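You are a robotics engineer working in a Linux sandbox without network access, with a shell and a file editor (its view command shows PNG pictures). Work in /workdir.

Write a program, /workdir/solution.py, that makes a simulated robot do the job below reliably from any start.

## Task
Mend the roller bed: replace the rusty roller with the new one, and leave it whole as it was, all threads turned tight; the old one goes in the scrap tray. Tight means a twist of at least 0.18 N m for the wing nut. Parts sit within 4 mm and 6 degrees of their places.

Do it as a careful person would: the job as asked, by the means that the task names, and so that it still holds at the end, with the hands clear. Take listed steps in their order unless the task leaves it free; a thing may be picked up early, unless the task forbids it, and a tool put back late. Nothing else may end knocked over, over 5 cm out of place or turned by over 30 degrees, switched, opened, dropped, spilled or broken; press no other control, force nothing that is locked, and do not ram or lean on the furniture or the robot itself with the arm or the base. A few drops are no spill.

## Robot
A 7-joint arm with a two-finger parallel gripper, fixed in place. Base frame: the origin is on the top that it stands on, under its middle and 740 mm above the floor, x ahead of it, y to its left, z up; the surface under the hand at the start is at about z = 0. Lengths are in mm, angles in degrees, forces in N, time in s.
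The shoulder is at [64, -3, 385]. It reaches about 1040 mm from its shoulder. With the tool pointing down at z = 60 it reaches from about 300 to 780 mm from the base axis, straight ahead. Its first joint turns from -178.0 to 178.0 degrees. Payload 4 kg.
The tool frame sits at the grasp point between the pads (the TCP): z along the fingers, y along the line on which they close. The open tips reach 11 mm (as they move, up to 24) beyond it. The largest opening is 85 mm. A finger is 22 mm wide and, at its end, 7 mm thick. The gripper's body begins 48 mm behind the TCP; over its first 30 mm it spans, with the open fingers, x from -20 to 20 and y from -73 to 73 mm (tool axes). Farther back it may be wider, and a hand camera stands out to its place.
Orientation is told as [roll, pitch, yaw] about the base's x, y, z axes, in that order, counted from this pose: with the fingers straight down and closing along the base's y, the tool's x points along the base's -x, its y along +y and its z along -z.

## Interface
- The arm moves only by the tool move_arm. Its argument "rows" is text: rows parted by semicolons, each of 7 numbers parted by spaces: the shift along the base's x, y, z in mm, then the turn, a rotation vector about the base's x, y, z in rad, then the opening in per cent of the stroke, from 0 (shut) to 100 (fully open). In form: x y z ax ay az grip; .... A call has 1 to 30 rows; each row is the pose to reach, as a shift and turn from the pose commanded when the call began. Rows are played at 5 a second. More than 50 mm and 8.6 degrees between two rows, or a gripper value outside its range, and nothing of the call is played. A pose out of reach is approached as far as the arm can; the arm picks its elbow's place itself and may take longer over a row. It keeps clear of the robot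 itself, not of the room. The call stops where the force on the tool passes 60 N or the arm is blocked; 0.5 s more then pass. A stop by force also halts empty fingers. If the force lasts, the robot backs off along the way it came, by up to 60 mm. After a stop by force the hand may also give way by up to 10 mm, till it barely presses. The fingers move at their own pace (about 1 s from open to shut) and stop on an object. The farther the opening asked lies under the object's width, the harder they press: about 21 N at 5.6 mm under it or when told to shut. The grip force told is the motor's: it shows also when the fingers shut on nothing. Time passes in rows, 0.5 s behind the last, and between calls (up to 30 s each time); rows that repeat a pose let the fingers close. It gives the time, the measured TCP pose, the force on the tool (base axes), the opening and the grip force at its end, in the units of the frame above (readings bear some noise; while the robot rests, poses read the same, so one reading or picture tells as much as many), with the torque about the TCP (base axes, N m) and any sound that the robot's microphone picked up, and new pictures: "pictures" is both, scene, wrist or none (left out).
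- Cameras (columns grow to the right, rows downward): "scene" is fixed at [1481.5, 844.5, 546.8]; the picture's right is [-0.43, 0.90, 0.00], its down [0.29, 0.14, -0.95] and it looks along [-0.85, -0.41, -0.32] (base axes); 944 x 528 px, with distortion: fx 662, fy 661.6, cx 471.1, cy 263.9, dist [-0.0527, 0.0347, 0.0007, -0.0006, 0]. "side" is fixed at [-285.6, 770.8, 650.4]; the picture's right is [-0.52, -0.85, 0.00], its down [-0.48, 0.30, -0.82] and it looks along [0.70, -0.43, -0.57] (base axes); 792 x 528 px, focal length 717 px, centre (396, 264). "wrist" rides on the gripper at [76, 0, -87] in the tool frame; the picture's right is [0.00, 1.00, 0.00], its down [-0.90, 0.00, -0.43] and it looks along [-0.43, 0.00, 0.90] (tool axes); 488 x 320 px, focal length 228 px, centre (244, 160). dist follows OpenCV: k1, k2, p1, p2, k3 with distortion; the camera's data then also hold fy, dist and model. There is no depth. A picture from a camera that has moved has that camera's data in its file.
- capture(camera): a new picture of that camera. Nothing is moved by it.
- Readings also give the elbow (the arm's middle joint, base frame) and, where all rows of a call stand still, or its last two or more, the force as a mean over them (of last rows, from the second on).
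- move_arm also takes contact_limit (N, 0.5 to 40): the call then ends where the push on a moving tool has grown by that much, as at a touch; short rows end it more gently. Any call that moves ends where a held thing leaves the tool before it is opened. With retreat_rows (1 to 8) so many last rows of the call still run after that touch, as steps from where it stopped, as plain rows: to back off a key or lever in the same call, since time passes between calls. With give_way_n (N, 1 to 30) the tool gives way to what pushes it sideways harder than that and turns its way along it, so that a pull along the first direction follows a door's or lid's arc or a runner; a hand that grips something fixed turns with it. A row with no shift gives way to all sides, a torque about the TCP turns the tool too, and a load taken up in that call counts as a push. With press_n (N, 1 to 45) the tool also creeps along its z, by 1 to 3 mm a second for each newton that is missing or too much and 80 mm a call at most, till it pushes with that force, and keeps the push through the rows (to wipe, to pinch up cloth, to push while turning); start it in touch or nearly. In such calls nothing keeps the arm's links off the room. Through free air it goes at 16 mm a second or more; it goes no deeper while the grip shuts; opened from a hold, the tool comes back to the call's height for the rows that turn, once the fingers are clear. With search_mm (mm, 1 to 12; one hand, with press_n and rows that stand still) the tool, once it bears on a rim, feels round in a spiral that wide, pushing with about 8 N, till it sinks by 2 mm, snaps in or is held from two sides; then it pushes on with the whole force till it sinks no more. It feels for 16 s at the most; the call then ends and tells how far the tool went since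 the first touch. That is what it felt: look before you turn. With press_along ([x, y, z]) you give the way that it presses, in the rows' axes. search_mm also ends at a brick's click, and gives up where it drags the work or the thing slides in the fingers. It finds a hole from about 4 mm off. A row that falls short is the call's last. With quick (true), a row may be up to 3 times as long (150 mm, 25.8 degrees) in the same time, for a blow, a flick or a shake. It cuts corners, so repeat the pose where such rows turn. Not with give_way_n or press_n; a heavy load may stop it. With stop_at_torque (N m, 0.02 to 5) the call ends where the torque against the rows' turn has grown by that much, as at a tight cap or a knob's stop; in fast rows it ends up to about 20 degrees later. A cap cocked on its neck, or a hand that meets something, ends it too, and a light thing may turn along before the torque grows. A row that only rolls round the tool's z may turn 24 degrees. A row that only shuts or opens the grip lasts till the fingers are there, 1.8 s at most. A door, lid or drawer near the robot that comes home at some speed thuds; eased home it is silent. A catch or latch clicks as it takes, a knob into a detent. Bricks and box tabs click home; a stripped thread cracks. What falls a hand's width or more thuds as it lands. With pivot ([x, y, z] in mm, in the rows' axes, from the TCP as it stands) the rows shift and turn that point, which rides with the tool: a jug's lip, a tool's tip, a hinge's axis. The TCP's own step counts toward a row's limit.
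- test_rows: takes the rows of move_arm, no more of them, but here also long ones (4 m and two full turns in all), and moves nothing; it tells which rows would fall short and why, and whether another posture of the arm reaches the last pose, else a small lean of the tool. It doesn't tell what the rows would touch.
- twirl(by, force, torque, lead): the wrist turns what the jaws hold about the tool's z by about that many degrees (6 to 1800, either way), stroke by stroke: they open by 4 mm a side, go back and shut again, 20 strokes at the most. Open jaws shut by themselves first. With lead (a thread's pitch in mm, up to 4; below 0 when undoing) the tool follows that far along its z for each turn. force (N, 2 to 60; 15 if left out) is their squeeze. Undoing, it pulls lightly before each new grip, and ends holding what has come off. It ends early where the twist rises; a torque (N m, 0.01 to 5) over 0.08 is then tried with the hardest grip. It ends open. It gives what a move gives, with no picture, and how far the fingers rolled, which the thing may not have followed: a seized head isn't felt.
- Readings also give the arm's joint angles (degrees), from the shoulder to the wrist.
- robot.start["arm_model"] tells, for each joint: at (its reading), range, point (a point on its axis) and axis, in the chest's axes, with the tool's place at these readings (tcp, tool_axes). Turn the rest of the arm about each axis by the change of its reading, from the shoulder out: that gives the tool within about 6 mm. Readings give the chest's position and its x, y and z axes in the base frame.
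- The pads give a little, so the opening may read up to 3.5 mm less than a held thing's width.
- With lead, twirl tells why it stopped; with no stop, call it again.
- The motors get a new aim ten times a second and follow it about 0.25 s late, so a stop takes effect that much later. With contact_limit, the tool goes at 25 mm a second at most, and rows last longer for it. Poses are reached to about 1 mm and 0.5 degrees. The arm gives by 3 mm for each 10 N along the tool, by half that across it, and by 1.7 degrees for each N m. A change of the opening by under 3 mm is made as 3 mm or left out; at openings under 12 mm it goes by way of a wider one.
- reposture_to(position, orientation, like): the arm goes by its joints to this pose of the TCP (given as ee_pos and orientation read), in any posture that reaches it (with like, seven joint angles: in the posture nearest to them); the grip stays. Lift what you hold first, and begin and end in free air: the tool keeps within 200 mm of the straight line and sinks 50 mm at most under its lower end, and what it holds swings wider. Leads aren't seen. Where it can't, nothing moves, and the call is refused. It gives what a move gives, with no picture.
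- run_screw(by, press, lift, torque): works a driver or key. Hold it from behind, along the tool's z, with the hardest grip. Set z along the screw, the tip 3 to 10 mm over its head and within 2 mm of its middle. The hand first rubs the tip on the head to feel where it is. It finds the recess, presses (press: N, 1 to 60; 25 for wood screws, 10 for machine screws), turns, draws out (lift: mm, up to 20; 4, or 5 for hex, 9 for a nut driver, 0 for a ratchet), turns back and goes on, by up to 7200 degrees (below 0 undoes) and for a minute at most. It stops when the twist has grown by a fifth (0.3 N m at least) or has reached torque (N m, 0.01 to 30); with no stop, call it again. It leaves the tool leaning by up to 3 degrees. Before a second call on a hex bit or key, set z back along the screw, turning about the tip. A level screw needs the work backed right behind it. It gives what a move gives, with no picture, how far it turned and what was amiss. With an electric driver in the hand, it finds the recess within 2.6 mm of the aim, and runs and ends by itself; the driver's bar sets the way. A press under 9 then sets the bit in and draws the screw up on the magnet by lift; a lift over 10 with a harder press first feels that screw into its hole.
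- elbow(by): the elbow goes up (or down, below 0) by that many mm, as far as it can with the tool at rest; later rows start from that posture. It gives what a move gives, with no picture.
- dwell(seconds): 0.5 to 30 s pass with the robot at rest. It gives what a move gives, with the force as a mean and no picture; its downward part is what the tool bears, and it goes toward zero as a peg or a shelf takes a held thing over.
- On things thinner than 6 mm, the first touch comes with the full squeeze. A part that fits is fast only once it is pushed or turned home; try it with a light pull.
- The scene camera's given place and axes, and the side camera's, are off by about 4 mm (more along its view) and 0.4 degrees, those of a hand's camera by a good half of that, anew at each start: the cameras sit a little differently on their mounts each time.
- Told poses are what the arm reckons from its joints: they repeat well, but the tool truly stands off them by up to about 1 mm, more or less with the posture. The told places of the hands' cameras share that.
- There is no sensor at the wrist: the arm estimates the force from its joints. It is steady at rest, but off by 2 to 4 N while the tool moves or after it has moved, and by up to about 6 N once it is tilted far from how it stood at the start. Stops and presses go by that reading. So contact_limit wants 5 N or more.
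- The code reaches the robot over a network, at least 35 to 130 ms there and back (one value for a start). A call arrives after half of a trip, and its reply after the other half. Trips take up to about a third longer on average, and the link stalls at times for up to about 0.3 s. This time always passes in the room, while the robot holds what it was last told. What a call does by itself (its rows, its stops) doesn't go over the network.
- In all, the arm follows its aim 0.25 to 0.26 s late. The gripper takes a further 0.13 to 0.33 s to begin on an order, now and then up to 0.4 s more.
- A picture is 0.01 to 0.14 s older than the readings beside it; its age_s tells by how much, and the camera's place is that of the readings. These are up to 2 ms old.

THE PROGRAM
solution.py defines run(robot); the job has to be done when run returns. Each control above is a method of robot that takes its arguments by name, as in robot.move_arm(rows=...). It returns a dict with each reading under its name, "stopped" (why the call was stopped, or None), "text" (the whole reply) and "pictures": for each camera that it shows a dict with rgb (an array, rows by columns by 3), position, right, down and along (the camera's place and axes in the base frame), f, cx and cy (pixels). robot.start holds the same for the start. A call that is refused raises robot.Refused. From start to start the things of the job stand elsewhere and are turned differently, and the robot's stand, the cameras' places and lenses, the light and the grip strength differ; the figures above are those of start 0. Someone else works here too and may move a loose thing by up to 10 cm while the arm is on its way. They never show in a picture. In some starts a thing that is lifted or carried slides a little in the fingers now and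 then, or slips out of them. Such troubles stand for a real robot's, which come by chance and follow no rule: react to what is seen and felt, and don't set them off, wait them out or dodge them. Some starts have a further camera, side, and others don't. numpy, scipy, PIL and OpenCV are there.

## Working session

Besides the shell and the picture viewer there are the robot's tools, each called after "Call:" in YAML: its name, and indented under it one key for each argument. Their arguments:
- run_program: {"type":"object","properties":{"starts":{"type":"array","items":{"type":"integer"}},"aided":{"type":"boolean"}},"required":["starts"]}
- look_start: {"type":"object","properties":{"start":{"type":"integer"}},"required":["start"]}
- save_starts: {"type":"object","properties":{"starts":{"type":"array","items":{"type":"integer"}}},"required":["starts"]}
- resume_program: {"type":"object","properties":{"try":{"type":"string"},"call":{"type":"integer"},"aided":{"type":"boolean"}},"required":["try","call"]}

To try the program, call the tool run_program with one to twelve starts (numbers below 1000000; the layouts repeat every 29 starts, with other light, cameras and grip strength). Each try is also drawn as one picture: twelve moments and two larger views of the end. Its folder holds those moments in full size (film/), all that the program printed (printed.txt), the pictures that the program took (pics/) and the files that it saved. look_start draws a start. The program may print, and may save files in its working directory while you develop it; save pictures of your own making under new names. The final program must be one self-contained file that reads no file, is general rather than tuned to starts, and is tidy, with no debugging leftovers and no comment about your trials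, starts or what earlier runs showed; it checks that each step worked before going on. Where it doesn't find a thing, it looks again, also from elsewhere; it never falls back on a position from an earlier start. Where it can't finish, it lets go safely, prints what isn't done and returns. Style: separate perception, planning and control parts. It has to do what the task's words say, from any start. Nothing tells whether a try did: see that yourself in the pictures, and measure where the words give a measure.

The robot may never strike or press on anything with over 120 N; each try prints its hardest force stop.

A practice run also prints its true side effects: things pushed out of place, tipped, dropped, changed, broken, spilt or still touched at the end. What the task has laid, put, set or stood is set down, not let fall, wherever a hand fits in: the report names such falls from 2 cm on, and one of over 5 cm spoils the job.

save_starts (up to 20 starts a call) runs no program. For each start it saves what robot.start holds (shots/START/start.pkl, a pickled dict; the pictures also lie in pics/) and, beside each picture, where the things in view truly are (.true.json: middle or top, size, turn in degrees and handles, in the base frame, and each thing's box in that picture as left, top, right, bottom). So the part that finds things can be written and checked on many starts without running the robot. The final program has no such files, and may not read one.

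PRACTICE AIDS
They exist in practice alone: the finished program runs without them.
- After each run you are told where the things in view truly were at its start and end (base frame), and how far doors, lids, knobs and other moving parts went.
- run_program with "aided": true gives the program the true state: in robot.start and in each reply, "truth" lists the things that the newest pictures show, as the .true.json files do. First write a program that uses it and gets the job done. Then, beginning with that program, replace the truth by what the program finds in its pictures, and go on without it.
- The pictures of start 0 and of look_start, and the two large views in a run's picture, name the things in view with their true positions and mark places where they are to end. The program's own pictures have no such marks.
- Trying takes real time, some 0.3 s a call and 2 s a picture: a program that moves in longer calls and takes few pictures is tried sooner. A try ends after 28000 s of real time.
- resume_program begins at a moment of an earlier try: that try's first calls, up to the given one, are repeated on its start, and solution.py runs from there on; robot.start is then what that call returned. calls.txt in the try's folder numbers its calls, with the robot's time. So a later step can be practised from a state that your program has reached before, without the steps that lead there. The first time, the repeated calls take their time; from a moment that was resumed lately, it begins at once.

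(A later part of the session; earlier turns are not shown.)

```bash
cd /workdir && sed -n 1,320p src/20_plan.py
```

```text
# ======================================================================================
# Planning: reach, room and paths
# ======================================================================================

TOOL_DOWN = np.diag([-1.0, 1.0, -1.0])
SHOULDER, UPPER_ARM, FOREARM, WRIST_TO_TCP = np.array([60.0, 0.0, 385.0]), 420.0, 314.0, 309.5
EASY_REACH, MOST_REACH, MOST_WRIST_ANGLE, MOST_WRIST_BEND, MOST_LEAN = 700.0, 722.0, 135.0, 115.0, 64.0
FAR_OUT = 730.0         # beyond this the arm brakes badly on its way down
HOVER, HIGH_UP = 45.0, 370.0
MOST_OFF_MIDDLE = 55.0  # a part that is held farther from its middle swings down in the fingers


def bearing(point):
    return float(np.degrees(np.arctan2(point[1] - SHOULDER[1], point[0] - SHOULDER[0])))


def hand_down(point, heading):
    """The tool pointing down, with its camera side toward `heading`."""
    return Pose(point, turn("z", heading + 180) @ TOOL_DOWN)


def wrist_angle(tool):
    """About how far the last joint stands from the middle of its range."""
    return wrap(tool.yaw - bearing(tool.p))


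def wrist_place(tool):
    """Where the wrist is as seen from the shoulder, and how near the robot's body lets it come there."""
    wrist = tool.backed(WRIST_TO_TCP).p
    return wrist - SHOULDER, float(np.interp(bearing(wrist), (45, 115, 150, 180), (262, 330, 330, 300)))


def wrist_joints(tool):
    """How the wrist stands while the elbow is up: its roll, its bend and the turn of the hand."""
    wrist = wrist_place(tool)[0]
    reach = np.linalg.norm(wrist)
    fold = np.arccos(np.clip((reach ** 2 + FOREARM ** 2 - UPPER_ARM ** 2) / (2 * reach * FOREARM), -1, 1))
    slope = np.degrees(np.arctan2(np.hypot(*wrist[:2]), -wrist[2]) - fold)
    R = (turn("z", bearing(wrist + SHOULDER)) @ turn("y", -slope) @ hand_down(wrist, 0).R).T @ tool.R
    return np.degrees([np.arctan2(R[1, 2], -R[0, 2]), np.arccos(np.clip(R[2, 2], -1, 1)), np.arctan2(R[2, 1], R[2, 0])])


def straightened(tool):
    """The hand brought upright by the shortest turn."""
    axis = np.cross(tool.R[:, 2], (0, 0, -1))
    return tool.swung(tool.p, Rotation.from_rotvec(axis / np.sinc(1 - tool.tilt / 180)).as_matrix())


def strain(tool):
    """How hard a pose is for the arm: 0 if easy, infinite if it is out of reach."""
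    wrist, least = wrist_place(tool)
    reach, out, angle = np.linalg.norm(wrist), np.hypot(*wrist[:2]), abs(wrist_angle(tool))
    if out < least or reach > MOST_REACH or angle > MOST_WRIST_ANGLE:
        return np.inf
    return 0.5 * max(0.0, reach - EASY_REACH) + 0.3 * max(0.0, least + 30 - out) + 0.5 * max(0.0, angle - 100)


def leans(tool):
    """Whether the hand leans so far that the arm, left to itself, would drop its elbow."""
    return tool.tilt < 160


def may_flip_wrist(tool):
    """Low near the base the wrist passes through its straight position; with the elbow aside it comes out flipped."""
    return np.hypot(*wrist_place(tool)[0][:2]) < 440 and tool.p[2] < 200


def within_reach(tool):
    """A pose, brought toward upright and shifted in or out as far as the arm needs."""
    while leans(tool) and wrist_joints(tool)[1] > MOST_WRIST_BEND:
        tool = tool.toward(straightened(tool), 0.02)
    wrist, least = wrist_place(tool)
    out = np.hypot(*wrist[:2])
    wanted = np.clip(out, least - 5, np.sqrt(max((MOST_REACH + 5) ** 2 - wrist[2] ** 2, least ** 2)))
    return tool.shifted(wrist * (1, 1, 0) * (wanted / out - 1))


SIGHT_LINE = Solids([Box((-3, -3, 15), (3, 3, 115), Pose((0, 0, 12), turn("y", 142)))])     # from pads to camera
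FOREARM_ROOM = Solids([Box.standing(170, 170, 100)])                                        # over the wrist


class World:
    """What is known of the work place."""

    def __init__(self):
        self.bed = self.bench = None
        self.fixed, self.things, self.blocked = list(STAND_BOXES), [], []

    def boxes(self, *without):
        return self.fixed + [box for thing in self.things if thing not in without for box in thing.boxes]

    def leeway(self, points):
        """How far points lie within the strip along the bed that the wrist keeps to, off what is behind the bench."""
        return 340 - np.abs(self.bed.local(points)[..., 1])

    def obstacles(self, *without):
        """All that the hand has to keep clear of, the bench top included."""
        return Solids(self.boxes(*without) + [Box.standing(4000, 4000, 0, foot=-100)])

    def room_map(self, boxes):
        """For each cell of the bench, how far it lies from the boxes and from the bed as a whole."""
        return self.bench.room_map(boxes + moved([Box.standing(GUIDE_SIZE[0], 2 * RAIL_Y, RAIL_TOP)], self.bed))

    def hazard_map(self, thing):
        """For each cell, the cost of carrying a thing a mm over it: least over bare bench far from its edge."""
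        over_others, bounce = (8.0, 70.0) if thing.kind.small else (2.0, 130.0)
        return 1 + over_others * (self.room_map(self.boxes(thing)) < 20) + 8 * ramp(self.bench.edge, bounce, 20)


def line(start, end, step=30.0):
    """Poses along a straight move."""
    count = int(max(1, np.ceil(start.distance(end) / step), np.ceil(start.angle(end) / 7)))
    return [start.toward(end, k / count) for k in range(1, count + 1)]


def arc(start, end, step=30.0, bulge=0.0):
    """Poses along a move around the shoulder that turns the wrist the way its range allows."""
    swing = wrap(bearing(end.p) - bearing(start.p))
    spin = swing + wrist_angle(end) - wrist_angle(start)

    def swung(pose, around, about):
        return Pose(SHOULDER + turn("z", around) @ (pose.p - SHOULDER), turn("z", about) @ pose.R)

    rest = swung(end, -swing, -spin)
    radius = max(np.linalg.norm((pose.p - SHOULDER)[:2]) for pose in (start, end))
    length = np.hypot(start.distance(rest), np.radians(swing) * radius) + 2.5 * abs(bulge)
    count = int(max(1, np.ceil(length / step), np.ceil((abs(spin) + start.angle(rest)) / 7)))
    aside = bulge * np.cross((0, 0, 1), end.p - start.p) / max(start.distance(end), 100)
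    return [within_reach(swung(start.toward(rest, t), swing * t, spin * t).shifted(aside * np.sin(np.pi * t)))
            for t in np.arange(1, count + 1) / count]


def sweep(start, end, step, bulge):
    """An arc; with the hand upright if leaning would bend the wrist to its end, or near straight, where it flips."""
    poses = arc(start, end, step, bulge)
    if leans(start) or leans(end):
        bends = [wrist_joints(pose)[1] for pose in [start] + poses]
        if min(bends) < min(30, bends[0], bends[-1]) - 3 or max(bends) > max(110, bends[0], bends[-1]) + 3:
            first, last = straightened(start), straightened(end)
            poses = line(start, first) + arc(first, last, step, bulge) + line(last, end)
    return [within_reach(pose) for pose in poses]


def cheapest(options, *tests):
    """Of (cost, option) pairs, the one whose cost is least when the tests have added theirs, or else (inf, None).

    The tests are dear, so each is put only to the option that is the cheapest so far.
    """
    queue = [(cost, index, 0) for index, (cost, _) in enumerate(options)]
    heapq.heapify(queue)
    while queue and queue[0][0] < np.inf:
        cost, index, passed = queue[0]
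        if passed == len(tests):
            return cost, options[index][1]
        heapq.heapreplace(queue, (cost + tests[passed](options[index][1]), index, passed + 1))
    return np.inf, None


def tightness(gap, least, easy):
    """The cost of a gap: 0 from `easy` on, infinite below `least`."""
    return np.inf if gap < least else 4.0 * max(0.0, easy - gap)


def plan_route(world, held, start, end, riding):
    """The legs of a low and free way between two poses: up, across and down; short ones if the hand leans far."""
    riding, obstacles, low = Solids(riding), world.obstacles(held), max(start.p[2], end.p[2])
    wanted = np.clip(min(riding.gap(start, obstacles), riding.gap(end, obstacles)) - 0.5, 4, 10)

    def across(height, bulge, step):
        return sweep(start.at_height(height), end.at_height(height), step, bulge)

    def extra(way):
        poses = [within_reach(start.at_height(way[0]))] + across(*way, 12)
        return 10 * tightness(min(riding.gap(pose, obstacles) for pose in poses), 0, wanted)

    detours = {bulge: 0.5 * abs(bulge) for bulge in range(-100, 101, 25)}
    if held:    # a long part that fell on the bed's outer rail could glance off it and over the bench's edge
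        hazard = world.hazard_map(held) + (0 if held.kind.small else 10 * ramp(world.bench.edge, 200, 100))
        for bulge in detours:
            points = np.array([pose.p for pose in [start.at_height(low)] + across(low, bulge, 12)])
            detours[bulge] += 0.3 * world.bench.at(hazard, points[1:]) @ np.linalg.norm(np.diff(points, axis=0), axis=1)
    _, way = cheapest([(rise + cost, (low + rise, bulge)) for rise in range(0, max(int(440 - low), 1), 10)
                       for bulge, cost in detours.items()], extra)
    if way is None:
        raise Blocked("there is no free way for the hand")
    top_start, top_end = start.at_height(way[0]), end.at_height(way[0])
    down = line(top_end, end, 30 if np.linalg.norm((end.p - SHOULDER)[:2]) < FAR_OUT else 6)
    legs = [(start, top_start, line(start, top_start)), (top_start, top_end, across(*way, 30)), (top_end, end, down)]
    legs = [[within_reach(pose) for pose in poses] for begin, finish, poses in legs if not begin.near(finish, 0.2, 0.1)]
    if min(start.tilt, end.tilt) < 135:
        legs = [leg[i:i + 4] for leg in legs for i in range(0, len(leg), 4)]
    return legs


def free_height(world, thing, pose):
    """How far over a pose a thing is free of all else, such as a stud that runs through it."""
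    body, obstacles = Solids(thing.kind.boxes), world.obstacles(thing)
    heights = np.arange(35.0, 140.0, 2.0)
    return next((height for height in heights if body.gap(pose.raised(height), obstacles) > 5), HOVER)


def open_above(body, pose, obstacles):
    """Whether a body can come straight down to a pose."""
    return all(body.gap(pose.raised(height), obstacles) > 3 for height in (20, 45, 70, 95, 130))


def under_stand(kind, pose):
    """Whether a thing would catch under the plate of the robot's stand on its way up."""
    return Solids(kind.boxes).gap(pose.at_height(70), Solids(STAND_BOXES)) < 0


def plan_look(point, distance, heading, riding, obstacles):
    """A pose from which the hand camera sees a point, with the hand as near in line with `heading` as may be."""
    options, riding = [], Solids(riding)
    outward = turn("z", bearing(point))
    for spin, lean, more in itertools.product(range(-180, 180, 30), (0, -12, 12, -24, -36), (0, 40, 80, 130, 200)):
        axes = outward @ turn("y", lean) @ outward.T @ hand_down(point, heading + spin).R
        tool = Pose(point, axes).backed(distance + more)
        cost = 0.2 * abs(wrap(spin, 180)) + 0.02 * abs(wrist_angle(tool)) + 2 * abs(lean) + 0.5 * more
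        options.append((cost + strain(tool), tool))
    return cheapest(options, lambda tool: tightness(riding.gap(tool, obstacles), 12, 12))[1]


# ======================================================================================
# Planning: grips and places
# ======================================================================================

@dataclass
class Grip:
    """A way to take a thing: its pose, turned as its symmetry allows, and its pose in the tool's frame."""
    pose: Pose
    hold: Pose
    opening: float

    @property
    def tool(self):
        return self.pose @ self.hold.inverse()


def usual_hold(kind, flip=0, along=0.0, higher=0.0, pitch=0.0):
    """A thing's pose in the tool's frame; `flip` is 180 for the hand the other way round."""
    x, y, z = np.add(kind.grip, (along, 0, higher))
    return hand_down((-x if flip and kind.symmetric else x, y, z), flip).turned("y", pitch).inverse()


def leaning_holds(kind):
    """(cost, hold) for a toppled nut, with its wing tips in the lower corners of the pads.

    The hand leans one way to take it, and ends leaning the other way when the nut is to stand.
    It can lean less far to its camera's side.
    """
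    holds = []
    for cost, flip, way, last_lean in ((0, 180, 1, 42), (40, 0, -1, 55)):
        tool = hand_down((0, 0, 0), flip).turned("y", way * (kind.standing.tilt - release_tilt(kind) - last_lean))
        corner = np.array([-11.0 * way, 0, tip_reach(kind.width)])
        shift = -tool(corner + (3.5 * way, 0, -3.3))[0], 0, -tool(corner)[2]
        holds.append((cost, tool.shifted(shift).inverse()))
    return holds


def release_tilt(kind):
    """The tilt at which a toppled part is let go to stand up. One that is upside down first gets to its side."""
    return max(30.0, kind.standing.tilt - (90 if kind.small else MOST_LEAN - 1))


def usual_opening(kind):
    return kind.width + (14 if kind.round else 18)


def rolled(kind, pose):
    """(cost, pose) for the poses of a thing that differ only by a roller's turn about its axis."""
    return [(1.5 * abs(roll), pose.turned("x", roll)) for roll in (range(-39, 40, 3) if kind.round else [0])]


def alike(kind, pose):
    """(cost, pose) for the poses in which a thing looks the same. Bars keep their way round if they can."""
    flips = [(0, pose)] + [(250 if kind in (GUIDE, BRIDGE) else 10, pose.turned("z", 180))] * kind.symmetric
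    return [(cost + more, other) for cost, flipped in flips for more, other in rolled(kind, flipped)]


def unrolled(pose):
    """A frame turned upright about its x."""
    return pose.turned("x", -np.degrees(np.arctan2(pose.R[2, 1], pose.R[2, 2])))


def level(kind, pose):
    """A thing's pose, without a roller's turn about its axis."""
    return unrolled(pose) if kind.round else pose


def hand_cost(tool, opening, obstacles):
    """The cost of bringing the open hand to a pose along its axis. Its boxes are generous, so they may just touch."""
    hand = Solids(hand_boxes(opening))
    room = min(hand.gap(tool.backed(back), obstacles) + 0.1 * back for back in (0, 15, 30, HOVER))
    return tightness(room, -2.5, 5.0) + 100 * max(0.0, 1.0 - room)


def pinching_cost(tool, width, opening, obstacles):
    """Infinite if the fingers would catch something else as they shut on a thing. A stud may run through its middle."""
    tip = tip_reach(width)
    swept = [Box((-11, side * 6, tip - 38), (11, side * opening / 2, tip)) for side in (-1, 1)]
    return tightness(Solids(swept).gap(tool, obstacles), -2.5, -2.5)


def leaning_cost(world, tool, obstacles):
    """The cost of leaning the hand far: for the room that the forearm needs and the ranges of the wrist's joints."""
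    wrist = tool.backed(WRIST_TO_TCP).p
    joints = np.unwrap([wrist_joints(at) for at in line(straightened(tool).raised(HOVER), tool)], period=360, axis=0)
    return (tightness(FOREARM_ROOM.gap(Pose(wrist), obstacles), 0, 30) + tightness(world.leeway(wrist), 0, 60)
            + tightness(joints[:, 1].min(), 12, 30) + tightness(MOST_WRIST_BEND - joints[:, 1].max(), 0, 10)
            + tightness(185 - np.abs(joints).max(), 0, 35))


def taking_cost(world, kind, tool, opening, obstacles):
    """The cost of a tool pose for taking a thing, but for the arm's strain."""
    cost = pinching_cost(tool, kind.width, opening, obstacles) or hand_cost(tool, opening, obstacles)
    return cost + (leaning_cost(world, tool, obstacles) if cost < np.inf and tool.tilt < 150 and not kind.round else 0)
```

```bash
cd /workdir && sed -n 320,604p src/20_plan.py
```

```text
def usual_holds(kind, shifts):
    """(cost, hold) for the ways to hold a thing with the hand about upright."""
    along_cost, height_cost = (1, 2) if kind.round else (4, 20)
    return [(1.5 * abs(askew) + along_cost * abs(along) + height_cost * higher + 2.5 * abs(pitch),
             usual_hold(kind, flip, along, higher, pitch).turned("z", askew))
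            for flip, askew, along, higher, pitch in itertools.product(
                (0, 180), (0, -15, 15, -30, 30) if kind is NUT else (0,), shifts,
                (0, 5) if kind.round else (0, 2.5), (0, -10, 10, -20, 20))]


def repeating_cost(thing, tool):
    """The cost of a tool pose near those in which the fingers have failed to take a thing."""
    return 250 * sum(tool.distance(other) < 24 for other in thing.tried)


def plan_grip(world, thing, onward):
    """The best free grip of a thing, or None. `onward(hold)` is the cost of what is to follow."""
    kind, obstacles, options, later = thing.kind, world.obstacles(thing), [], {}
    holds = usual_holds(kind, (0,) if thing.seated else kind.shifts)
    holds += leaning_holds(kind) if kind.upright is NUT else []
    for cost, hold in holds:
        for more, pose in rolled(kind, thing.pose):
            tool = pose @ hold.inverse()
            more += strain(tool) + strain(tool.backed(HOVER)) + repeating_cost(thing, tool)
            options += [(cost + more + 2 * less, Grip(pose, hold, usual_opening(kind) - less)) for less in (0, 4, 8)]

    def extra(grip):
        cost = taking_cost(world, kind, grip.tool, grip.opening, obstacles)
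        cost += 60 * (SIGHT_LINE.gap(grip.tool, obstacles) < 0)
        if cost < np.inf and grip.hold not in later:
            later[grip.hold] = min(400.0, onward(grip.hold))
        return cost + later.get(grip.hold, 0.0)

    return cheapest(options, extra)[1]


def plan_setting(world, thing, hold, goal):
    """The cost and the pose, alike to `goal`, in which a held thing is best set down."""
    obstacles, tool = world.obstacles(thing), hold.inverse()
    options = [(cost + strain(pose @ tool) + strain((pose @ tool).raised(70)), pose)
               for cost, pose in alike(thing.kind, goal)]
    return cheapest(options, lambda pose: hand_cost(pose @ tool, thing.kind.width + 10, obstacles))


def free_places(world, thing, kind, near, boxes, step, yaws):
    """(cost, level pose) for the places on the bench that have room for a thing and a short, safe way to them."""
    bench, room, hazard = world.bench, world.room_map(boxes), world.hazard_map(thing)
    centres = disc(world.bed.p, bench.REACH - 40, step)
    centres = centres[(bench.at(room, centres) > 15) & (bench.at(bench.edge, centres) > 20)]
    ways = near.p + (centres - near.p)[:, None] * np.linspace(0, 1, 24)[:, None]
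    far = np.linalg.norm((centres - near.p)[:, :2], axis=1) * bench.at(hazard, ways).mean(1)
    far += STUD_TOP * bench.at(hazard, centres) + 2 * np.maximum(0, 80 - world.leeway(centres))
    poses = with_yaws(centres, near.yaw + yaws)
    half = np.max([box.points().max(0) for box in kind.boxes], 0)
    spine = placed(poses, grid(np.linspace(-1, 1, 13) * (half[0] - half[1] / 2), [0], [0]))
    spare_room, spare_edge = (bench.at(distances, spine).min(1) - half[1] for distances in (room, bench.edge))
    bare = bench.at(bench.bare, spine).mean(1)
    costs = (np.add.outer(far, 0.6 * np.abs(yaws)).ravel()
             + 10 * np.maximum(0, 32 - spare_room) + 4 * np.maximum(0, 50 - spare_edge) + 400 * (1 - bare))
    fit = (spare_room > 7) & (spare_edge > 12) & (bare > 0.6)
    return [(cost, (*row, kind.lying_z)) for cost, row in zip(costs[fit], poses[fit])]


def places_on_bed(world, kind, near):
    """(cost, level pose) for a side guide that lies across the outer rollers, or the bridge across the guides."""
    poses = [Pose.flat(end * x, 0, 90, GUIDE_TOP) for x in range(55, 106, 10) for end in (-1, 1) if kind is BRIDGE]
    for first, last, shift in grid(range(-60, 61, 15), range(-60, 61, 15), range(-32, 33, 16)) if kind is GUIDE else ():
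        yaw = np.degrees(np.arctan2(last - first, SLOTS_X[-1] - SLOTS_X[0]))
        poses.append(Pose.flat(0, (first + last) / 2, yaw, SLOT_Z + ROLLER_RADIUS) @ Pose((shift, 0, 0)))
    poses = [(300 + 2 * abs(wrap(pose.yaw, 90)), world.bed @ pose.turned("z", flip))
             for pose in poses for flip in (0, 180)]
    return [(cost + pose.distance(near), (*pose.p[:2], pose.yaw, pose.p[2])) for cost, pose in poses]


def retaking_cost(world, kind, pose, obstacles, holds=None):
    """The cost of taking a thing from a pose in one of some holds; by default with the hand upright."""
    holds = holds or [(0, usual_hold(kind, flip)) for flip in (0, 180)]
    tools = [(cost, pose @ hold.inverse()) for cost, hold in holds]
    return cheapest([(cost + strain(tool) + strain(tool.raised(90)), tool) for cost, tool in tools],
                    lambda tool: taking_cost(world, kind, tool, usual_opening(kind) - 4, obstacles))[0]


def awkward_frame(thing):
    """However a thing is rolled: an upright frame in its middle, and its corners in that frame."""
    corners = thing.pose(thing.kind.boxes[0].points())
    frame = Pose(corners.mean(0), unrolled(thing.pose).R)
    return frame, frame.local(corners)


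def plan_any_grip(world, thing):
    """A Grip from above, or None, for a thing that offers none of the usual ones. It may turn as the fingers shut."""
    kind, obstacles, (frame, corners), grips = thing.kind, world.obstacles(thing), awkward_frame(thing), []
    top = corners[:, 2].max()
    heights = np.maximum(top + np.array((-9, -3, 3, 6) if kind.round else (-2, 4, 11)), NUT.grip[2] - frame.p[2])
    shifts = (0, -4, 4, -8, 8) if kind.small else np.linspace(-0.65, 0.65, 13) * kind.reach
    spots = [(along, height, kind.round and kind.width) for along in shifts for height in set(heights)]
    spots += [(end * (ROLLER_BODY / 2 + 21), heights[1], AXLE_WIDTH) for end in (-1, 1) if kind.round]
    for yaw, (along, height, width), pitch, roll in itertools.product(
            range(0, 360, 15 if kind.small else 180), spots, (0, -12, 12, -24, 24), (0, -12, 12)):
        tool = hand_down(turn("z", yaw) @ (along, 0, height), yaw).turned("y", pitch).turned("x", roll)
        width, tool = width or np.ptp(tool.local(corners)[:, 1]), frame @ tool
        cost = 40 * abs(along) / kind.reach + 3 * (height - heights.min()) + abs(pitch) + 3 * abs(roll) + strain(tool)
        cost += 60 * (abs(along) > MOST_OFF_MIDDLE) + repeating_cost(thing, tool)
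        grips += [(cost + more, (Grip(thing.pose, tool.inverse() @ thing.pose, width + spare), width))
                  for more, spare in ((0, 20), (12, 12), (33, 5))]
    _, best = cheapest(grips, lambda option: pinching_cost(option[0].tool, option[1], option[0].opening, obstacles),
                       lambda option: hand_cost(option[0].tool, option[0].opening, obstacles))
    return best and best[0]


def can_lift(thing, grip):
    return abs(thing.pose.local(grip.tool.p)[0]) < MOST_OFF_MIDDLE and not under_stand(thing.kind, thing.pose)


def plan_freeing(world, thing, grip):
    """The tool's pose, or None, for leaving a thing in the open. If it cannot be lifted, it is to be drawn there."""
    kind, obstacles, (frame, corners) = thing.kind, world.obstacles(thing), awkward_frame(thing)
    tool = (frame.inverse() @ grip.tool).raised(-corners[:, 2].min() - kind.lying_z)
    riding, start = Solids(hand_boxes(grip.opening) + moved(kind.boxes, grip.hold)), grip.tool.raised(3)
    least = min(riding.gap(start, obstacles), 2) - 0.5
    holds = [(abs(along), usual_hold(kind, flip, along)) for flip in (0, 180) for along in kind.shifts]

    def place_cost(place):
        pose = Pose.flat(*place)
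        if strain(pose @ tool) == np.inf or under_stand(kind, pose):
            return np.inf
        return hand_cost(pose @ tool, grip.opening, obstacles) + 2 * retaking_cost(world, kind, pose, obstacles, holds)

    def way_cost(place):
        way = [] if can_lift(thing, grip) else line(start, (Pose.flat(*place) @ tool).raised(3), 8)
        return np.inf if any(riding.gap(at, obstacles) < least for at in way) else 0.0

    yaws = np.arange(-90, 91, 30 if kind.small else 10)
    places = free_places(world, thing, kind, frame, world.boxes(thing) + world.blocked, 8, yaws)
    _, place = cheapest(places, place_cost, way_cost)
    return place and Pose.flat(*place) @ tool


def plan_parking(world, thing, near, holds):
    """The cost and the place on the bench, or None, where a thing in one of the holds is best set down.

    It leaves room for the others and for the hand at each of them.
    """
    kind, others = thing.kind, [other for other in world.things if other is not thing]
    waiting = [box for other in others if other.parking for box in moved(other.kind.boxes, other.parking)]
    hands = Solids([box for other in others if other.kind.width for pose in (other.pose, other.parking) if pose
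                    for box in moved(finger_boxes(usual_opening(other.kind)), pose @ usual_hold(other.kind).inverse())])
    boxes = world.boxes(*([] if thing.seated else [thing])) + waiting + world.blocked
    obstacles, on_the_way = Solids(boxes), world.obstacles(*[other for other in world.things if other.seated], thing)
    body, hand = Solids(kind.boxes), Solids(hand_boxes(usual_opening(kind)))
    ridings = {hold: Solids(hand_boxes(kind.width) + moved(kind.boxes, hold)) for _, hold in holds}

    def tool_at(place, hold):
        return Pose.flat(*place) @ hold.inverse()

    @functools.lru_cache(maxsize=None)
    def must_climb(x, y, yaw, hold):
        way = arc(near.at_height(STUD_TOP + 10) @ hold.inverse(), tool_at((x, y, yaw, STUD_TOP + 10), hold), 40)
        return any(ridings[hold].gap(at, on_the_way) < 5 for at in way)

    @functools.lru_cache(maxsize=None)
    def body_cost(place):
        pose = Pose.flat(*place)
        if body.gap(pose, hands) < 5 or not open_above(body, pose, obstacles):
            return np.inf
        if kind.upright:
            return 2 * retaking_cost(world, kind, pose, obstacles, kind.small and leaning_holds(kind))
        return 0.0

    def reach_cost(option):
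        tool = tool_at(*option)
        return 2 * strain(tool) if strain(tool.raised(130)) < np.inf else np.inf

    def way_cost(option):
        (x, y, yaw, _), hold = option
        return 500 * (thing.seated and must_climb(x // 24 * 24 + 12, y // 24 * 24 + 12, yaw // 15 * 15 + 7.5, hold))

    def room_cost(option):
        tool = tool_at(*option)
        return 2 * tightness(min(hand.gap(at, obstacles) for at in (tool, tool.raised(HOVER))), 6, 20)

    if thing.seated:
        step, yaws = 8, np.arange(-120, 121, 30 if kind is NUT else 7.5)
    else:
        step, yaws = 16, np.arange(-180, 180, 15)
    options = [(cost + more, (place, hold))
               for cost, place in free_places(world, thing, kind, near, boxes, step, yaws) for more, hold in holds]
    cost, best = cheapest(options, reach_cost, way_cost, room_cost, lambda option: body_cost(option[0]))
    return cost, best and Pose.flat(*best[0])


def plan_waiting(world, bars, nuts):
    """Choose where the parts that come off the bed will wait; the long ones first, in the order that suits best."""
    @functools.lru_cache(maxsize=None)
    def choose(order):
        """The cost and the places if the things choose in this order."""
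        if not order:
            return 0.0, {}
        thing, (total, places) = order[-1], choose(order[:-1])
        for other in bars + nuts:
            other.parking = places.get(other)
        holds = [(8 * abs(pitch), usual_hold(thing.kind, flip, pitch=pitch))
                 for flip in (0, 180) for pitch in (0, -20, 20)]
        holds = [(cost + strain(thing.pose @ hold.inverse()), hold) for cost, hold in holds]
        cost, place = plan_parking(world, thing, thing.pose, [pair for pair in holds if pair[0] < np.inf])
        return total + cost, {**places, thing: place}

    _, order = cheapest([(choose(order)[0], order) for order in itertools.permutations(bars)],
                        lambda order: choose(order + tuple(nuts))[0] - choose(order)[0])
    if order is None:
        raise Trouble("there is no room on the bench for the parts")
    for thing, place in choose(order + tuple(nuts))[1].items():
        thing.parking = place


def tipping_hold(kind, hold):
    """Where a held, toppled part will stand, in the tool's frame, if it is let go well past its tipping point."""
    down = unit(-kind.standing.R[2] * (1, 1, 0))
    spin = Rotation.from_rotvec(np.radians(release_tilt(kind)) * np.cross((0, 0, 1), down)).as_matrix()
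    _, half_width, height = kind.upright.boxes[0].high
    return hold @ kind.standing @ Pose().swung(half_width * down, spin).raised(max(0.0, -height * spin[2, 2])).inverse()


def tipping_drop(kind, hold):
    """How far over the bench a toppled part still is when the leaning hand gets down to it."""
    hand = moved(hand_boxes(kind.width), tipping_hold(kind, hold).inverse())
    return max(0.0, -min(box.points()[:, 2].min() for box in hand))


def tipping_cost(kind, hold):
    """Infinite if a toppled part cannot be stood up in this hold."""
    if tipping_hold(kind, hold).tilt < 180 - MOST_LEAN:
        return np.inf
    return tightness(-tipping_drop(kind, hold), -8 if kind.small or kind.upturned else -2, 0)


def drawn_back(tool):
    """A leaning hand, moved level away from what it held."""
    return tool.shifted(-30 * tool.R[:, 2] * (1, 1, 0))


def plan_tipping(world, thing, hold):
    """Where a toppled part in this hold is to stand up, and the tool's pose for that; None if there is no room."""
    kind, upright, boxes = thing.kind, thing.kind.upright, world.boxes(thing) + world.blocked
    near, obstacles = thing.pose @ kind.standing, Solids(boxes)
    body, hand = Solids(upright.boxes), Solids(hand_boxes(kind.width + 7))
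    height = max(1.5, tipping_drop(kind, hold)) if kind.small else 0.0
    tools = [Pose.flat(0, 0, flip, height) @ tipping_hold(kind, hold.turned("z", flip)).inverse()
             for flip in (0, 180)[:1 + kind.symmetric]]

    def extra(option):
        pose = Pose.flat(*option[0])
        tool, over = pose @ option[1], 10.0 * (pose.p[2] > 0)
        cost = strain(tool) + strain(drawn_back(tool)) + strain(drawn_back(tool).raised(110))
        if cost == np.inf or body.gap(pose.raised(over), obstacles) < 7 or not open_above(body, pose, obstacles):
            return np.inf
        gaps = [hand.gap(at.raised(up), obstacles) for at in (tool, drawn_back(tool)) for up in (over, HOVER)]
        cost += tightness(min(gaps), 6, 20)
        if cost < np.inf:
            cost += leaning_cost(world, drawn_back(tool), obstacles)
        return cost + (retaking_cost(world, upright, pose, obstacles) if cost < np.inf else 0)

    places = places_on_bed(world, upright, near)
    if kind.small or not kind.upturned:     # the upturned bridge is held so low that a finger has to pass under it
        places += free_places(world, thing, upright, near, boxes, 12, np.arange(-180, 180, 10))
    _, best = cheapest([(cost, (row, tool)) for cost, row in places for tool in tools], extra)
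    return best and (Pose.flat(*best[0]), Pose.flat(*best[0]) @ best[1])


def plan_scrapping(world, roller, hold, tray):
    """The cost and the pose in which a held roller is let go in the tray, as low as the leaning hand allows."""
    hand, body, tool = Solids(hand_boxes(roller.kind.width + 8)), Solids(ROLLER_BOXES), hold.inverse()
    obstacles, around, walls = world.obstacles(roller), Solids(world.boxes(roller, tray)), Solids(tray.boxes[:4])
    options = []
    for along, across, yaw in itertools.product((0, -8, 8, -16, 16, -22, 22), range(-32, 33, 8), (0, -10, 10)):
        goal = tray.pose @ Pose.flat(along, across, yaw, TRAY_FLOOR + ROLLER_RADIUS)
        cost = abs(along) + 0.5 * abs(across) + 2 * abs(yaw) + tightness(body.gap(goal, walls), 2.5, 12)
        if cost < np.inf and open_above(body, goal, around):
            options += [(cost + more + strain(pose @ tool) + strain((pose @ tool).raised(HOVER)), pose)
                        for more, pose in alike(roller.kind, goal)]
    options = [(cost + 4 * lift, pose.raised(lift))
               for cost, pose in options if cost < np.inf for lift in range(0, 18, 2)]
    return cheapest(options, lambda pose: tightness(hand.gap(pose @ tool, obstacles), 1.5, 3))
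```

```bash
cd /workdir && for s in 187 198 192; do echo == $s; cat runs/058_start$s/front.txt; done; grep -n "" runs/058_start187/log.txt | sed -n '/#21[0-9]/,/#30[0-9]/p' | cut -c1-220 | head -70
```

```text
== 187
B 4 14 [123. 157. 162.] (array([ 94., 147.,  52.]), 40, 72)
== 198
B 4 16 [-147.  165.  164.] (array([-113.,  183.,   16.]), -6, 114)
== 192
B 3 11 [-158.  127.  185.] (array([-190.,  221.,   12.]), -5, 90)
B 5 11 [-211.  148.  186.] (array([-178.,  132.,   53.]), 43, 6)
B 1 11 [-106.  112.  185.] (array([-74., 182.,  44.]), 8, 180)
F 5 15 [ 87.  14. 163.] (array([61., -4., 80.]), 32, 0)
F 0 15 [ 28. -42. 163.] (array([  3., -66.,  78.]), -7, 90)
F 0 15 [ 27. -42. 164.] (array([  3., -69.,  78.]), -5, 90)
F 6 15 [103.  17. 163.] (array([88., 40., 80.]), 24, 0)
F 6 15 [102.  18. 164.] (array([81., 10., 80.]), 43, 0)
F 5 15 [ 88.  14. 164.] (array([57., -4., 80.]), 32, 0)
81:  inspect #211 True q0.88 [ 0.3  0.  29.8][  -0.5   -0.2 -179.7] ERR [-0.2 -0.3 -0.5] yaw 0.2 tilt 0
82:  > lift  #211
83:    inspect #213 True q0.95 [ 0.4 -0.1 29.9][  -0.    -0.2 -179.8] ERR [-0.4 -0.1 -0.8] yaw 0.1 tilt 0
84:> locate side guide #218
85:  = TOPPLED [ 463.4 -373.1   43.2][  1.3 -14.3 174.9] ERR [-0.7 -0.1  2.8] yaw -0.1 tilt 72
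86:> stand_up side guide #227
87:  > take side guide #227
88:    still_there #231 True q0.59 [ 463.4 -373.1   43.2][  1.3 -14.3 174.9] ERR [-0.7 -0.1  2.8] yaw -0.1 tilt 72
89:    still_there #234 True q0.48 [ 463.4 -373.1   43.2][  1.3 -14.3 174.9] ERR [-0.7 -0.1  2.8] yaw -0.1 tilt 72
90:    ! Lost('the side guide is not where it should be')
91:  ! Lost('the side guide is not where it should be')
92:> back_off  #235
93:> locate side guide #237
94:  = TOPPLED [ 464.1 -366.6   39.4][  15.4  -13.9 -180. ] ERR [-1.1  0.6 -1.4] yaw 0.0 tilt 72
95:> stand_up side guide #254
96:  > take side guide #254
97:    > get_free side guide #254
98:      still_there #258 True q1.00 [ 464.1 -366.5   39.3][ 15.4 -13.9 180. ] ERR [-1.1  0.7 -1.4] yaw -0.0 tilt 72
99:      still_there #261 True q1.00 [ 464.1 -366.7   39.4][ 15.4 -13.8 180. ] ERR [-1.1  0.5 -1.4] yaw -0.0 tilt 72
100:      ! Lost('the side guide is not where it should be')
101:    ! Lost('the side guide is not where it should be')
102:  ! Lost('the side guide is not where it should be')
103:> back_off  #267
104:> locate side guide #269
105:  = TOPPLED [ 608.6 -441.2   -0.2][   0.     0.  -150.2] ERR [-0.4 -0.2 -0.2] yaw -0.2 tilt 90
106:> stand_up side guide #278
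107:  > take side guide #278
108:    still_there #282 True q1.00 [ 609.4 -440.5    0.1][   0.     0.  -150.2] ERR [0.4 0.5 0.1] yaw -0.2 tilt 90
109:    still_there #285 True q1.00 [ 609.3 -440.4   -0. ][   0.     0.  -150.2] ERR [ 0.3  0.6 -0. ] yaw -0.2 tilt 90
110:    inspect #287 False q0.00 [ 0.  -0.2 41. ][ -0.3  -0.3 180. ] ERR [ 0.3  0.6 -0. ] yaw -0.2 tilt 90
111:    > lift  #287
112:      inspect #289 False q0.00 [ 0.  -0.2 41. ][ -0.3  -0.3 180. ] ERR [ 0.7  0.7 -0.5] yaw -0.1 tilt 90
113:  ! Trouble('there is no room to stand the side guide up')
114:> park  #290
115:  inspect #293 False q0.00 [ 0.  -0.2 41. ][ -0.3  -0.3 180. ] ERR [ 0.4  1.  -0.2] yaw 0.3 tilt 90
116:  inspect #296 False q0.00 [ 0.  -0.2 41. ][ -0.3  -0.3 180. ] ERR [ 0.9  0.9 -0.4] yaw 0.3 tilt 90
117:  > let_go  #296
118:> back_off  #298
```

View /workdir/runs/058_start187/film.png

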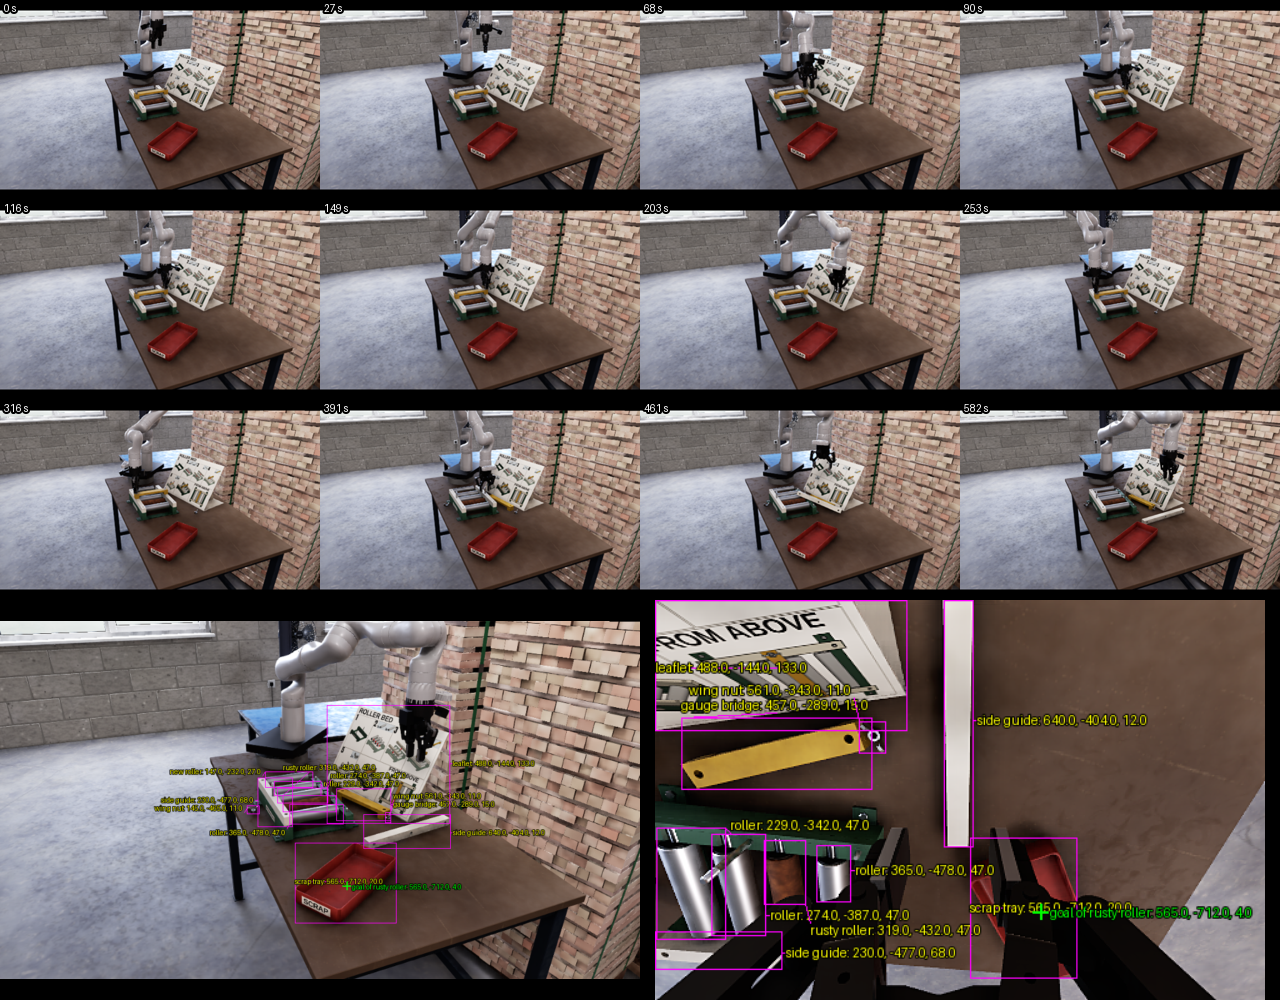

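View /workdir/runs/058_start198/film.png

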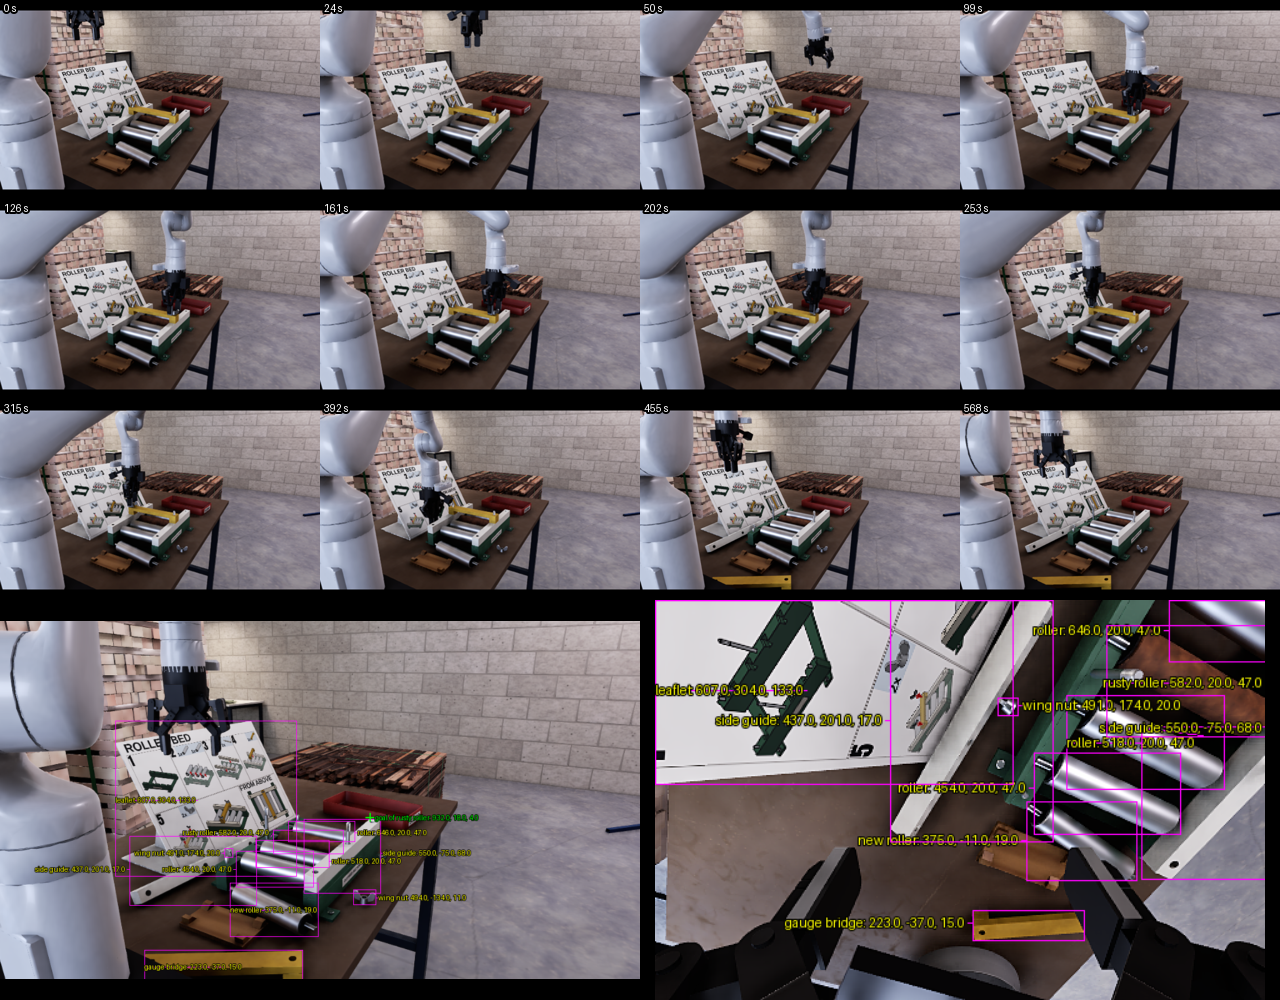

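```bash
cd /workdir && tail -22 runs/058_start198/log.txt | cut -c1-200; cat lib.py | head -80; cat worlds.py; cat t57.py
```

```text
> take side guide #221
  still_there #225 True q0.00 [550.  113.5  54.6][0.  0.  0.2] ERR [-0.  -1.5  0.6] yaw 0.2 tilt 0
  still_there #227 True q0.00 [550.  113.5  54.6][0.  0.  0.2] ERR [-0.  -1.5  0.6] yaw 0.2 tilt 0
  inspect #229 True q0.88 [ 0.   1.1 30.7][ 0.1 -0.3 -0.1] ERR [-0.1 -1.5 -0.1] yaw 0.1 tilt 0
  > lift  #229
    inspect #231 True q0.95 [-0.2  1.3 30.5][ 0.1 -0.2 -0.1] ERR [-0.4 -1.7 -0.2] yaw 0.2 tilt 0
> locate side guide #236
  = TOPPLED [435.2 198.6  -0.1][ 0.   0.  -6.2] ERR [-1.8 -2.4 -5.1] yaw -0.2 tilt 114
> stand_up side guide #254
  > take side guide #254
    still_there #258 False q0.40 [435.2 198.6  -0.1][ 0.   0.  -6.2] ERR [-1.8 -2.4 -5.1] yaw -0.2 tilt 114
    ! Lost('the side guide is not where it should be')
  ! Lost('the side guide is not where it should be')
> back_off  #258
> locate side guide #259
  = TOPPLED [435.6 201.2   6.2][-9.2 -2.1 -6. ] ERR [-1.7  2.2  1.1] yaw 0.0 tilt 114
> stand_up side guide #272
  > take side guide #272
    > get_free side guide #272
    ! Trouble('the hand cannot get at the side guide')
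  ! Trouble('the hand cannot get at the side guide')
> back_off  #272
import glob,pickle,numpy as np,cv2,time,util,mont
exec(''.join(open(f).read() for f in sorted(glob.glob('/workdir/src/*.py'))),globals())
def surveys():
    for f in sorted(glob.glob('/workdir/runs/01[34]_start*/survey.pkl')):
        yield int(f.split('start')[1].split('/')[0]),pickle.load(open(f,'rb'))
def tr(T,name): return [t for t in T if t['name']==name]
def draw(view,pose,outline,k=2,col=(0,0,255),im=None):
    if im is None: im=cv2.resize(np.asarray(view.picture['rgb'])[...,::-1].copy(),None,fx=k,fy=k,interpolation=cv2.INTER_CUBIC)
    for e in outline(pose.local(view.camera.p)):
        for u in view.project(pose(e.points)):
            cv2.circle(im,tuple(np.round(((u+.5)*k-.5)*16).astype(int).tolist()),12,col,-1,cv2.LINE_AA,4)
    return im
def sview(d,mount=np.zeros(6)):
    T=tool_pose(d['reading'])
    return View(d['pic'],mount).behind(moved(finger_boxes(d['reading']['gripper_width']),T),True)
import os
def fitted():
    if os.path.exists('/workdir/v/fitted.pkl'): F=pickle.load(open('/workdir/v/fitted.pkl','rb'))
    else: F={}
    for i,S in surveys():
        if i not in F:
            vs=[sview(d) for d in S['data']]
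            r1,q1=fit_edges(vs[:1],bed_outline,spot_bed(vs[:1])[0],(10,10,0,0,0,5))
            p,q=fit_edges(vs,bed_outline,r1,(5,5,1,.2,.2,2),mount_slack=(2.5,2.5,2.5,.3,.3,.3))
            F[i]=(p.p,p.R,vs[0].mount); pickle.dump(F,open('/workdir/v/fitted.pkl','wb'))
        T=util.load(i)[1]+[t for d in S['data'] for t in d['truth']]; p=Pose(*F[i][:2])
        if p.local(tr(T,'rusty roller')[0]['centre'])[0]<0: p=p@Pose.flat(0,0,180)
        yield i,S,[sview(d,F[i][2]) for d in S['data']],p,T
def looks(run):
    d=sorted(glob.glob('/workdir/runs/%s*'%run))[0]
    L=pickle.load(open(d+'/looks.pkl','rb'))
    F=sorted(glob.glob(d+'/pics/*_wrist.png'),key=lambda f:int(os.path.basename(f).split('_')[0]))
    F=[f for f in F if not os.path.basename(f).startswith('000')]
    F=F[len(F)-len(L):] if len(F)>len(L) else F
    for l,f in zip(L,F):
        l['file']=f; l['T']=Pose(*l['tool'])
    return {l['n']:l for l in L}
def lview(l,mask=True,mount=None):
    pic=dict(l['pic'],rgb=cv2.imread(l['file'])[...,::-1])
    v=View(pic,l['mount'] if mount is None else mount); v.picture=pic
    return v.behind(moved(finger_boxes(l['width']),l['T']),True) if mask else v
from lib import *
import re,sys
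np.set_printoptions(precision=0,suppress=True,linewidth=200)
KINDS={k.name:k for k in (LEAFLET,TRAY,NEW_ROLLER,REST)}
def build():
    W=pickle.load(open('v/worlds.pkl','rb')) if os.path.exists('v/worlds.pkl') else {}
    for d in sorted(glob.glob('runs/0[2-9]*_start*/looks.pkl'))[::-1]:
        run=d.split('/')[1]; s=int(run.split('start')[1])
        if s in W or run<'025': continue
        log=open('runs/%s/log.txt'%run).read(); m=re.search(r'> remove wing nut #(\d+)',log)
        if not m or 'mount' not in log: continue
        f=lambda t:np.array([float(v) for v in t.split()])
        P=lambda m:Pose(f(m[0]),Rotation.from_euler('xyz',f(m[1]),degrees=True).as_matrix())
        L=looks(run); ns=[n for n in sorted(L) if n<=int(m.group(1))]
        bed=P(re.search(r'= \[([^\]]*)\]\[([^\]]*)\] mount',log).groups())
        vs=[lview(L[n],mount=L[ns[-1]]['mount']) for n in ns[1:6]]
        th={}
        for k in list(KINDS)+['rusty roller']:
            m=re.search(r'    %s \[([^\]]*)\]\[([^\]]*)\] ->'%k,log)
            if m: p=P(m.groups()); th[k]=(p.p,p.R)
        W[s]=dict(bed=(bed.p,bed.R),things=th,bare=Bench(vs,bed).bare,run=run)
    pickle.dump(W,open('v/worlds.pkl','wb'))
def job_of(w):
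    job=Job.__new__(Job); job.world=World(); bed=Pose(*w['bed'])
    import lib
    lib.find_rusty_slot=lambda v,b:32.0*np.sign(b.local(w['things']['rusty roller'][0])[0])
    job.find_around_bed=lambda v,k,needed:Thing(k,Pose(*w['things'][k.name])) if k.name in w['things'] else None
    job.take_stock(None,bed)
    b=Bench.__new__(Bench); b.corner=bed.p[:2]-b.REACH; b.bare=w['bare']; b.top=np.zeros(b.bare.shape,np.uint8)
    cv2.fillConvexPoly(b.top,cv2.convexHull(np.concatenate(blobs(b.bare,300)).astype(np.int32)),1)
    b.edge=b.distance_map(b.top); job.world.bench=b
    job.frame=bed if bed.local(job.tray.pose.p)[0]>0 else bed.turned('z',180)
    return job
def all_worlds(): return sorted(pickle.load(open('v/worlds.pkl','rb')).items())
def plot(job,extra=[],paths=[]):
    w=job.world; X,Y=np.meshgrid(np.arange(-560,560,2),np.arange(500,-260,-2)); P=job.frame(np.stack([X,Y,0*X],-1))
    im=np.full((380,560,3),255,np.uint8); c=w.bench.cells(P)
    im[read(w.bench.top,c)>0]=(225,225,225); im[read(w.bench.bare.astype(np.uint8),c)>0]=(200,235,200)
    f=lambda P:((job.frame.local(P)[:,:2]*(1,-1)+(560,500))/2).astype(np.int32)
    cv2.line(im,(0,350),(560,350),(0,0,0))
    for b in w.boxes(): cv2.polylines(im,[cv2.convexHull(f(b.points()))],True,(90,90,90))
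    for b in extra: cv2.polylines(im,[cv2.convexHull(f(b.points()))],True,(0,0,255),2)
    for p in paths: cv2.polylines(im,[f(np.array(p))],False,(255,0,0),1)
    for r in (262,720): cv2.circle(im,tuple(f(SHOULDER[None])[0].tolist()),r//2,(255,180,120))
    return im
if __name__=='__main__': build(); print([(s,s%29) for s,_ in all_worlds()])
from worlds import *
# route of the front guide: bed-frame y of the guide's middle and its turn after 30/60/90 mm, out and back
import lib
seen=set()
for s,w in all_worlds():
    if s%29 in seen or len(seen)>=int(sys.argv[1]): continue
    seen.add(s%29)
    job=job_of(w); w=job.world
    try: plan_waiting(w,job.guides+[job.bridge],job.nuts)
    except Trouble: continue
    for th in job.nuts+[job.bridge]+job.guides:
        if th.kind is GUIDE and job.frame.local(th.seat.p)[1]<0:
            g=plan_grip(w,th,lambda h:plan_setting(w,th,h,th.parking)[0]); pose=plan_setting(w,th,g.hold,th.parking)[1]
            a=g.tool.raised(free_height(w,th,th.pose)); b=(pose@g.hold.inverse()).raised(HOVER)
            out=''
            for p,q in ((a,b),(b,a)):
                legs=plan_route(w,th,p,q,hand_boxes(th.kind.width)+moved(th.kind.boxes,g.hold))
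                P=[p]+[x for l in legs for x in l]
                if p is b: P=P[::-1]
                Q=[job.frame.inverse()@x@g.hold for x in P]; d=np.r_[0,np.cumsum([np.linalg.norm((u.p-v.p)[:2]) for u,v in zip(Q,Q[1:])])]
                out+=' |'+' '.join('%4.0f/%2.0f'%(np.interp(k,d,[u.p[1] for u in Q]),np.interp(k,d,[abs(wrap(u.yaw,180)) for u in Q])) for k in (30,60,90))+' L%.0f z%.0f'%(d[-1],max(u.p[2] for u in Q))
            q=job.frame.inverse()@th.parking
            print('%3d'%s,'park %4.0f %4.0f %3.0f'%(q.p[0],q.p[1],wrap(q.yaw,180)),'edge %.0f'%w.bench.at(w.bench.edge,th.seat.p[None])[0],out)
        th.pose=th.parking
```

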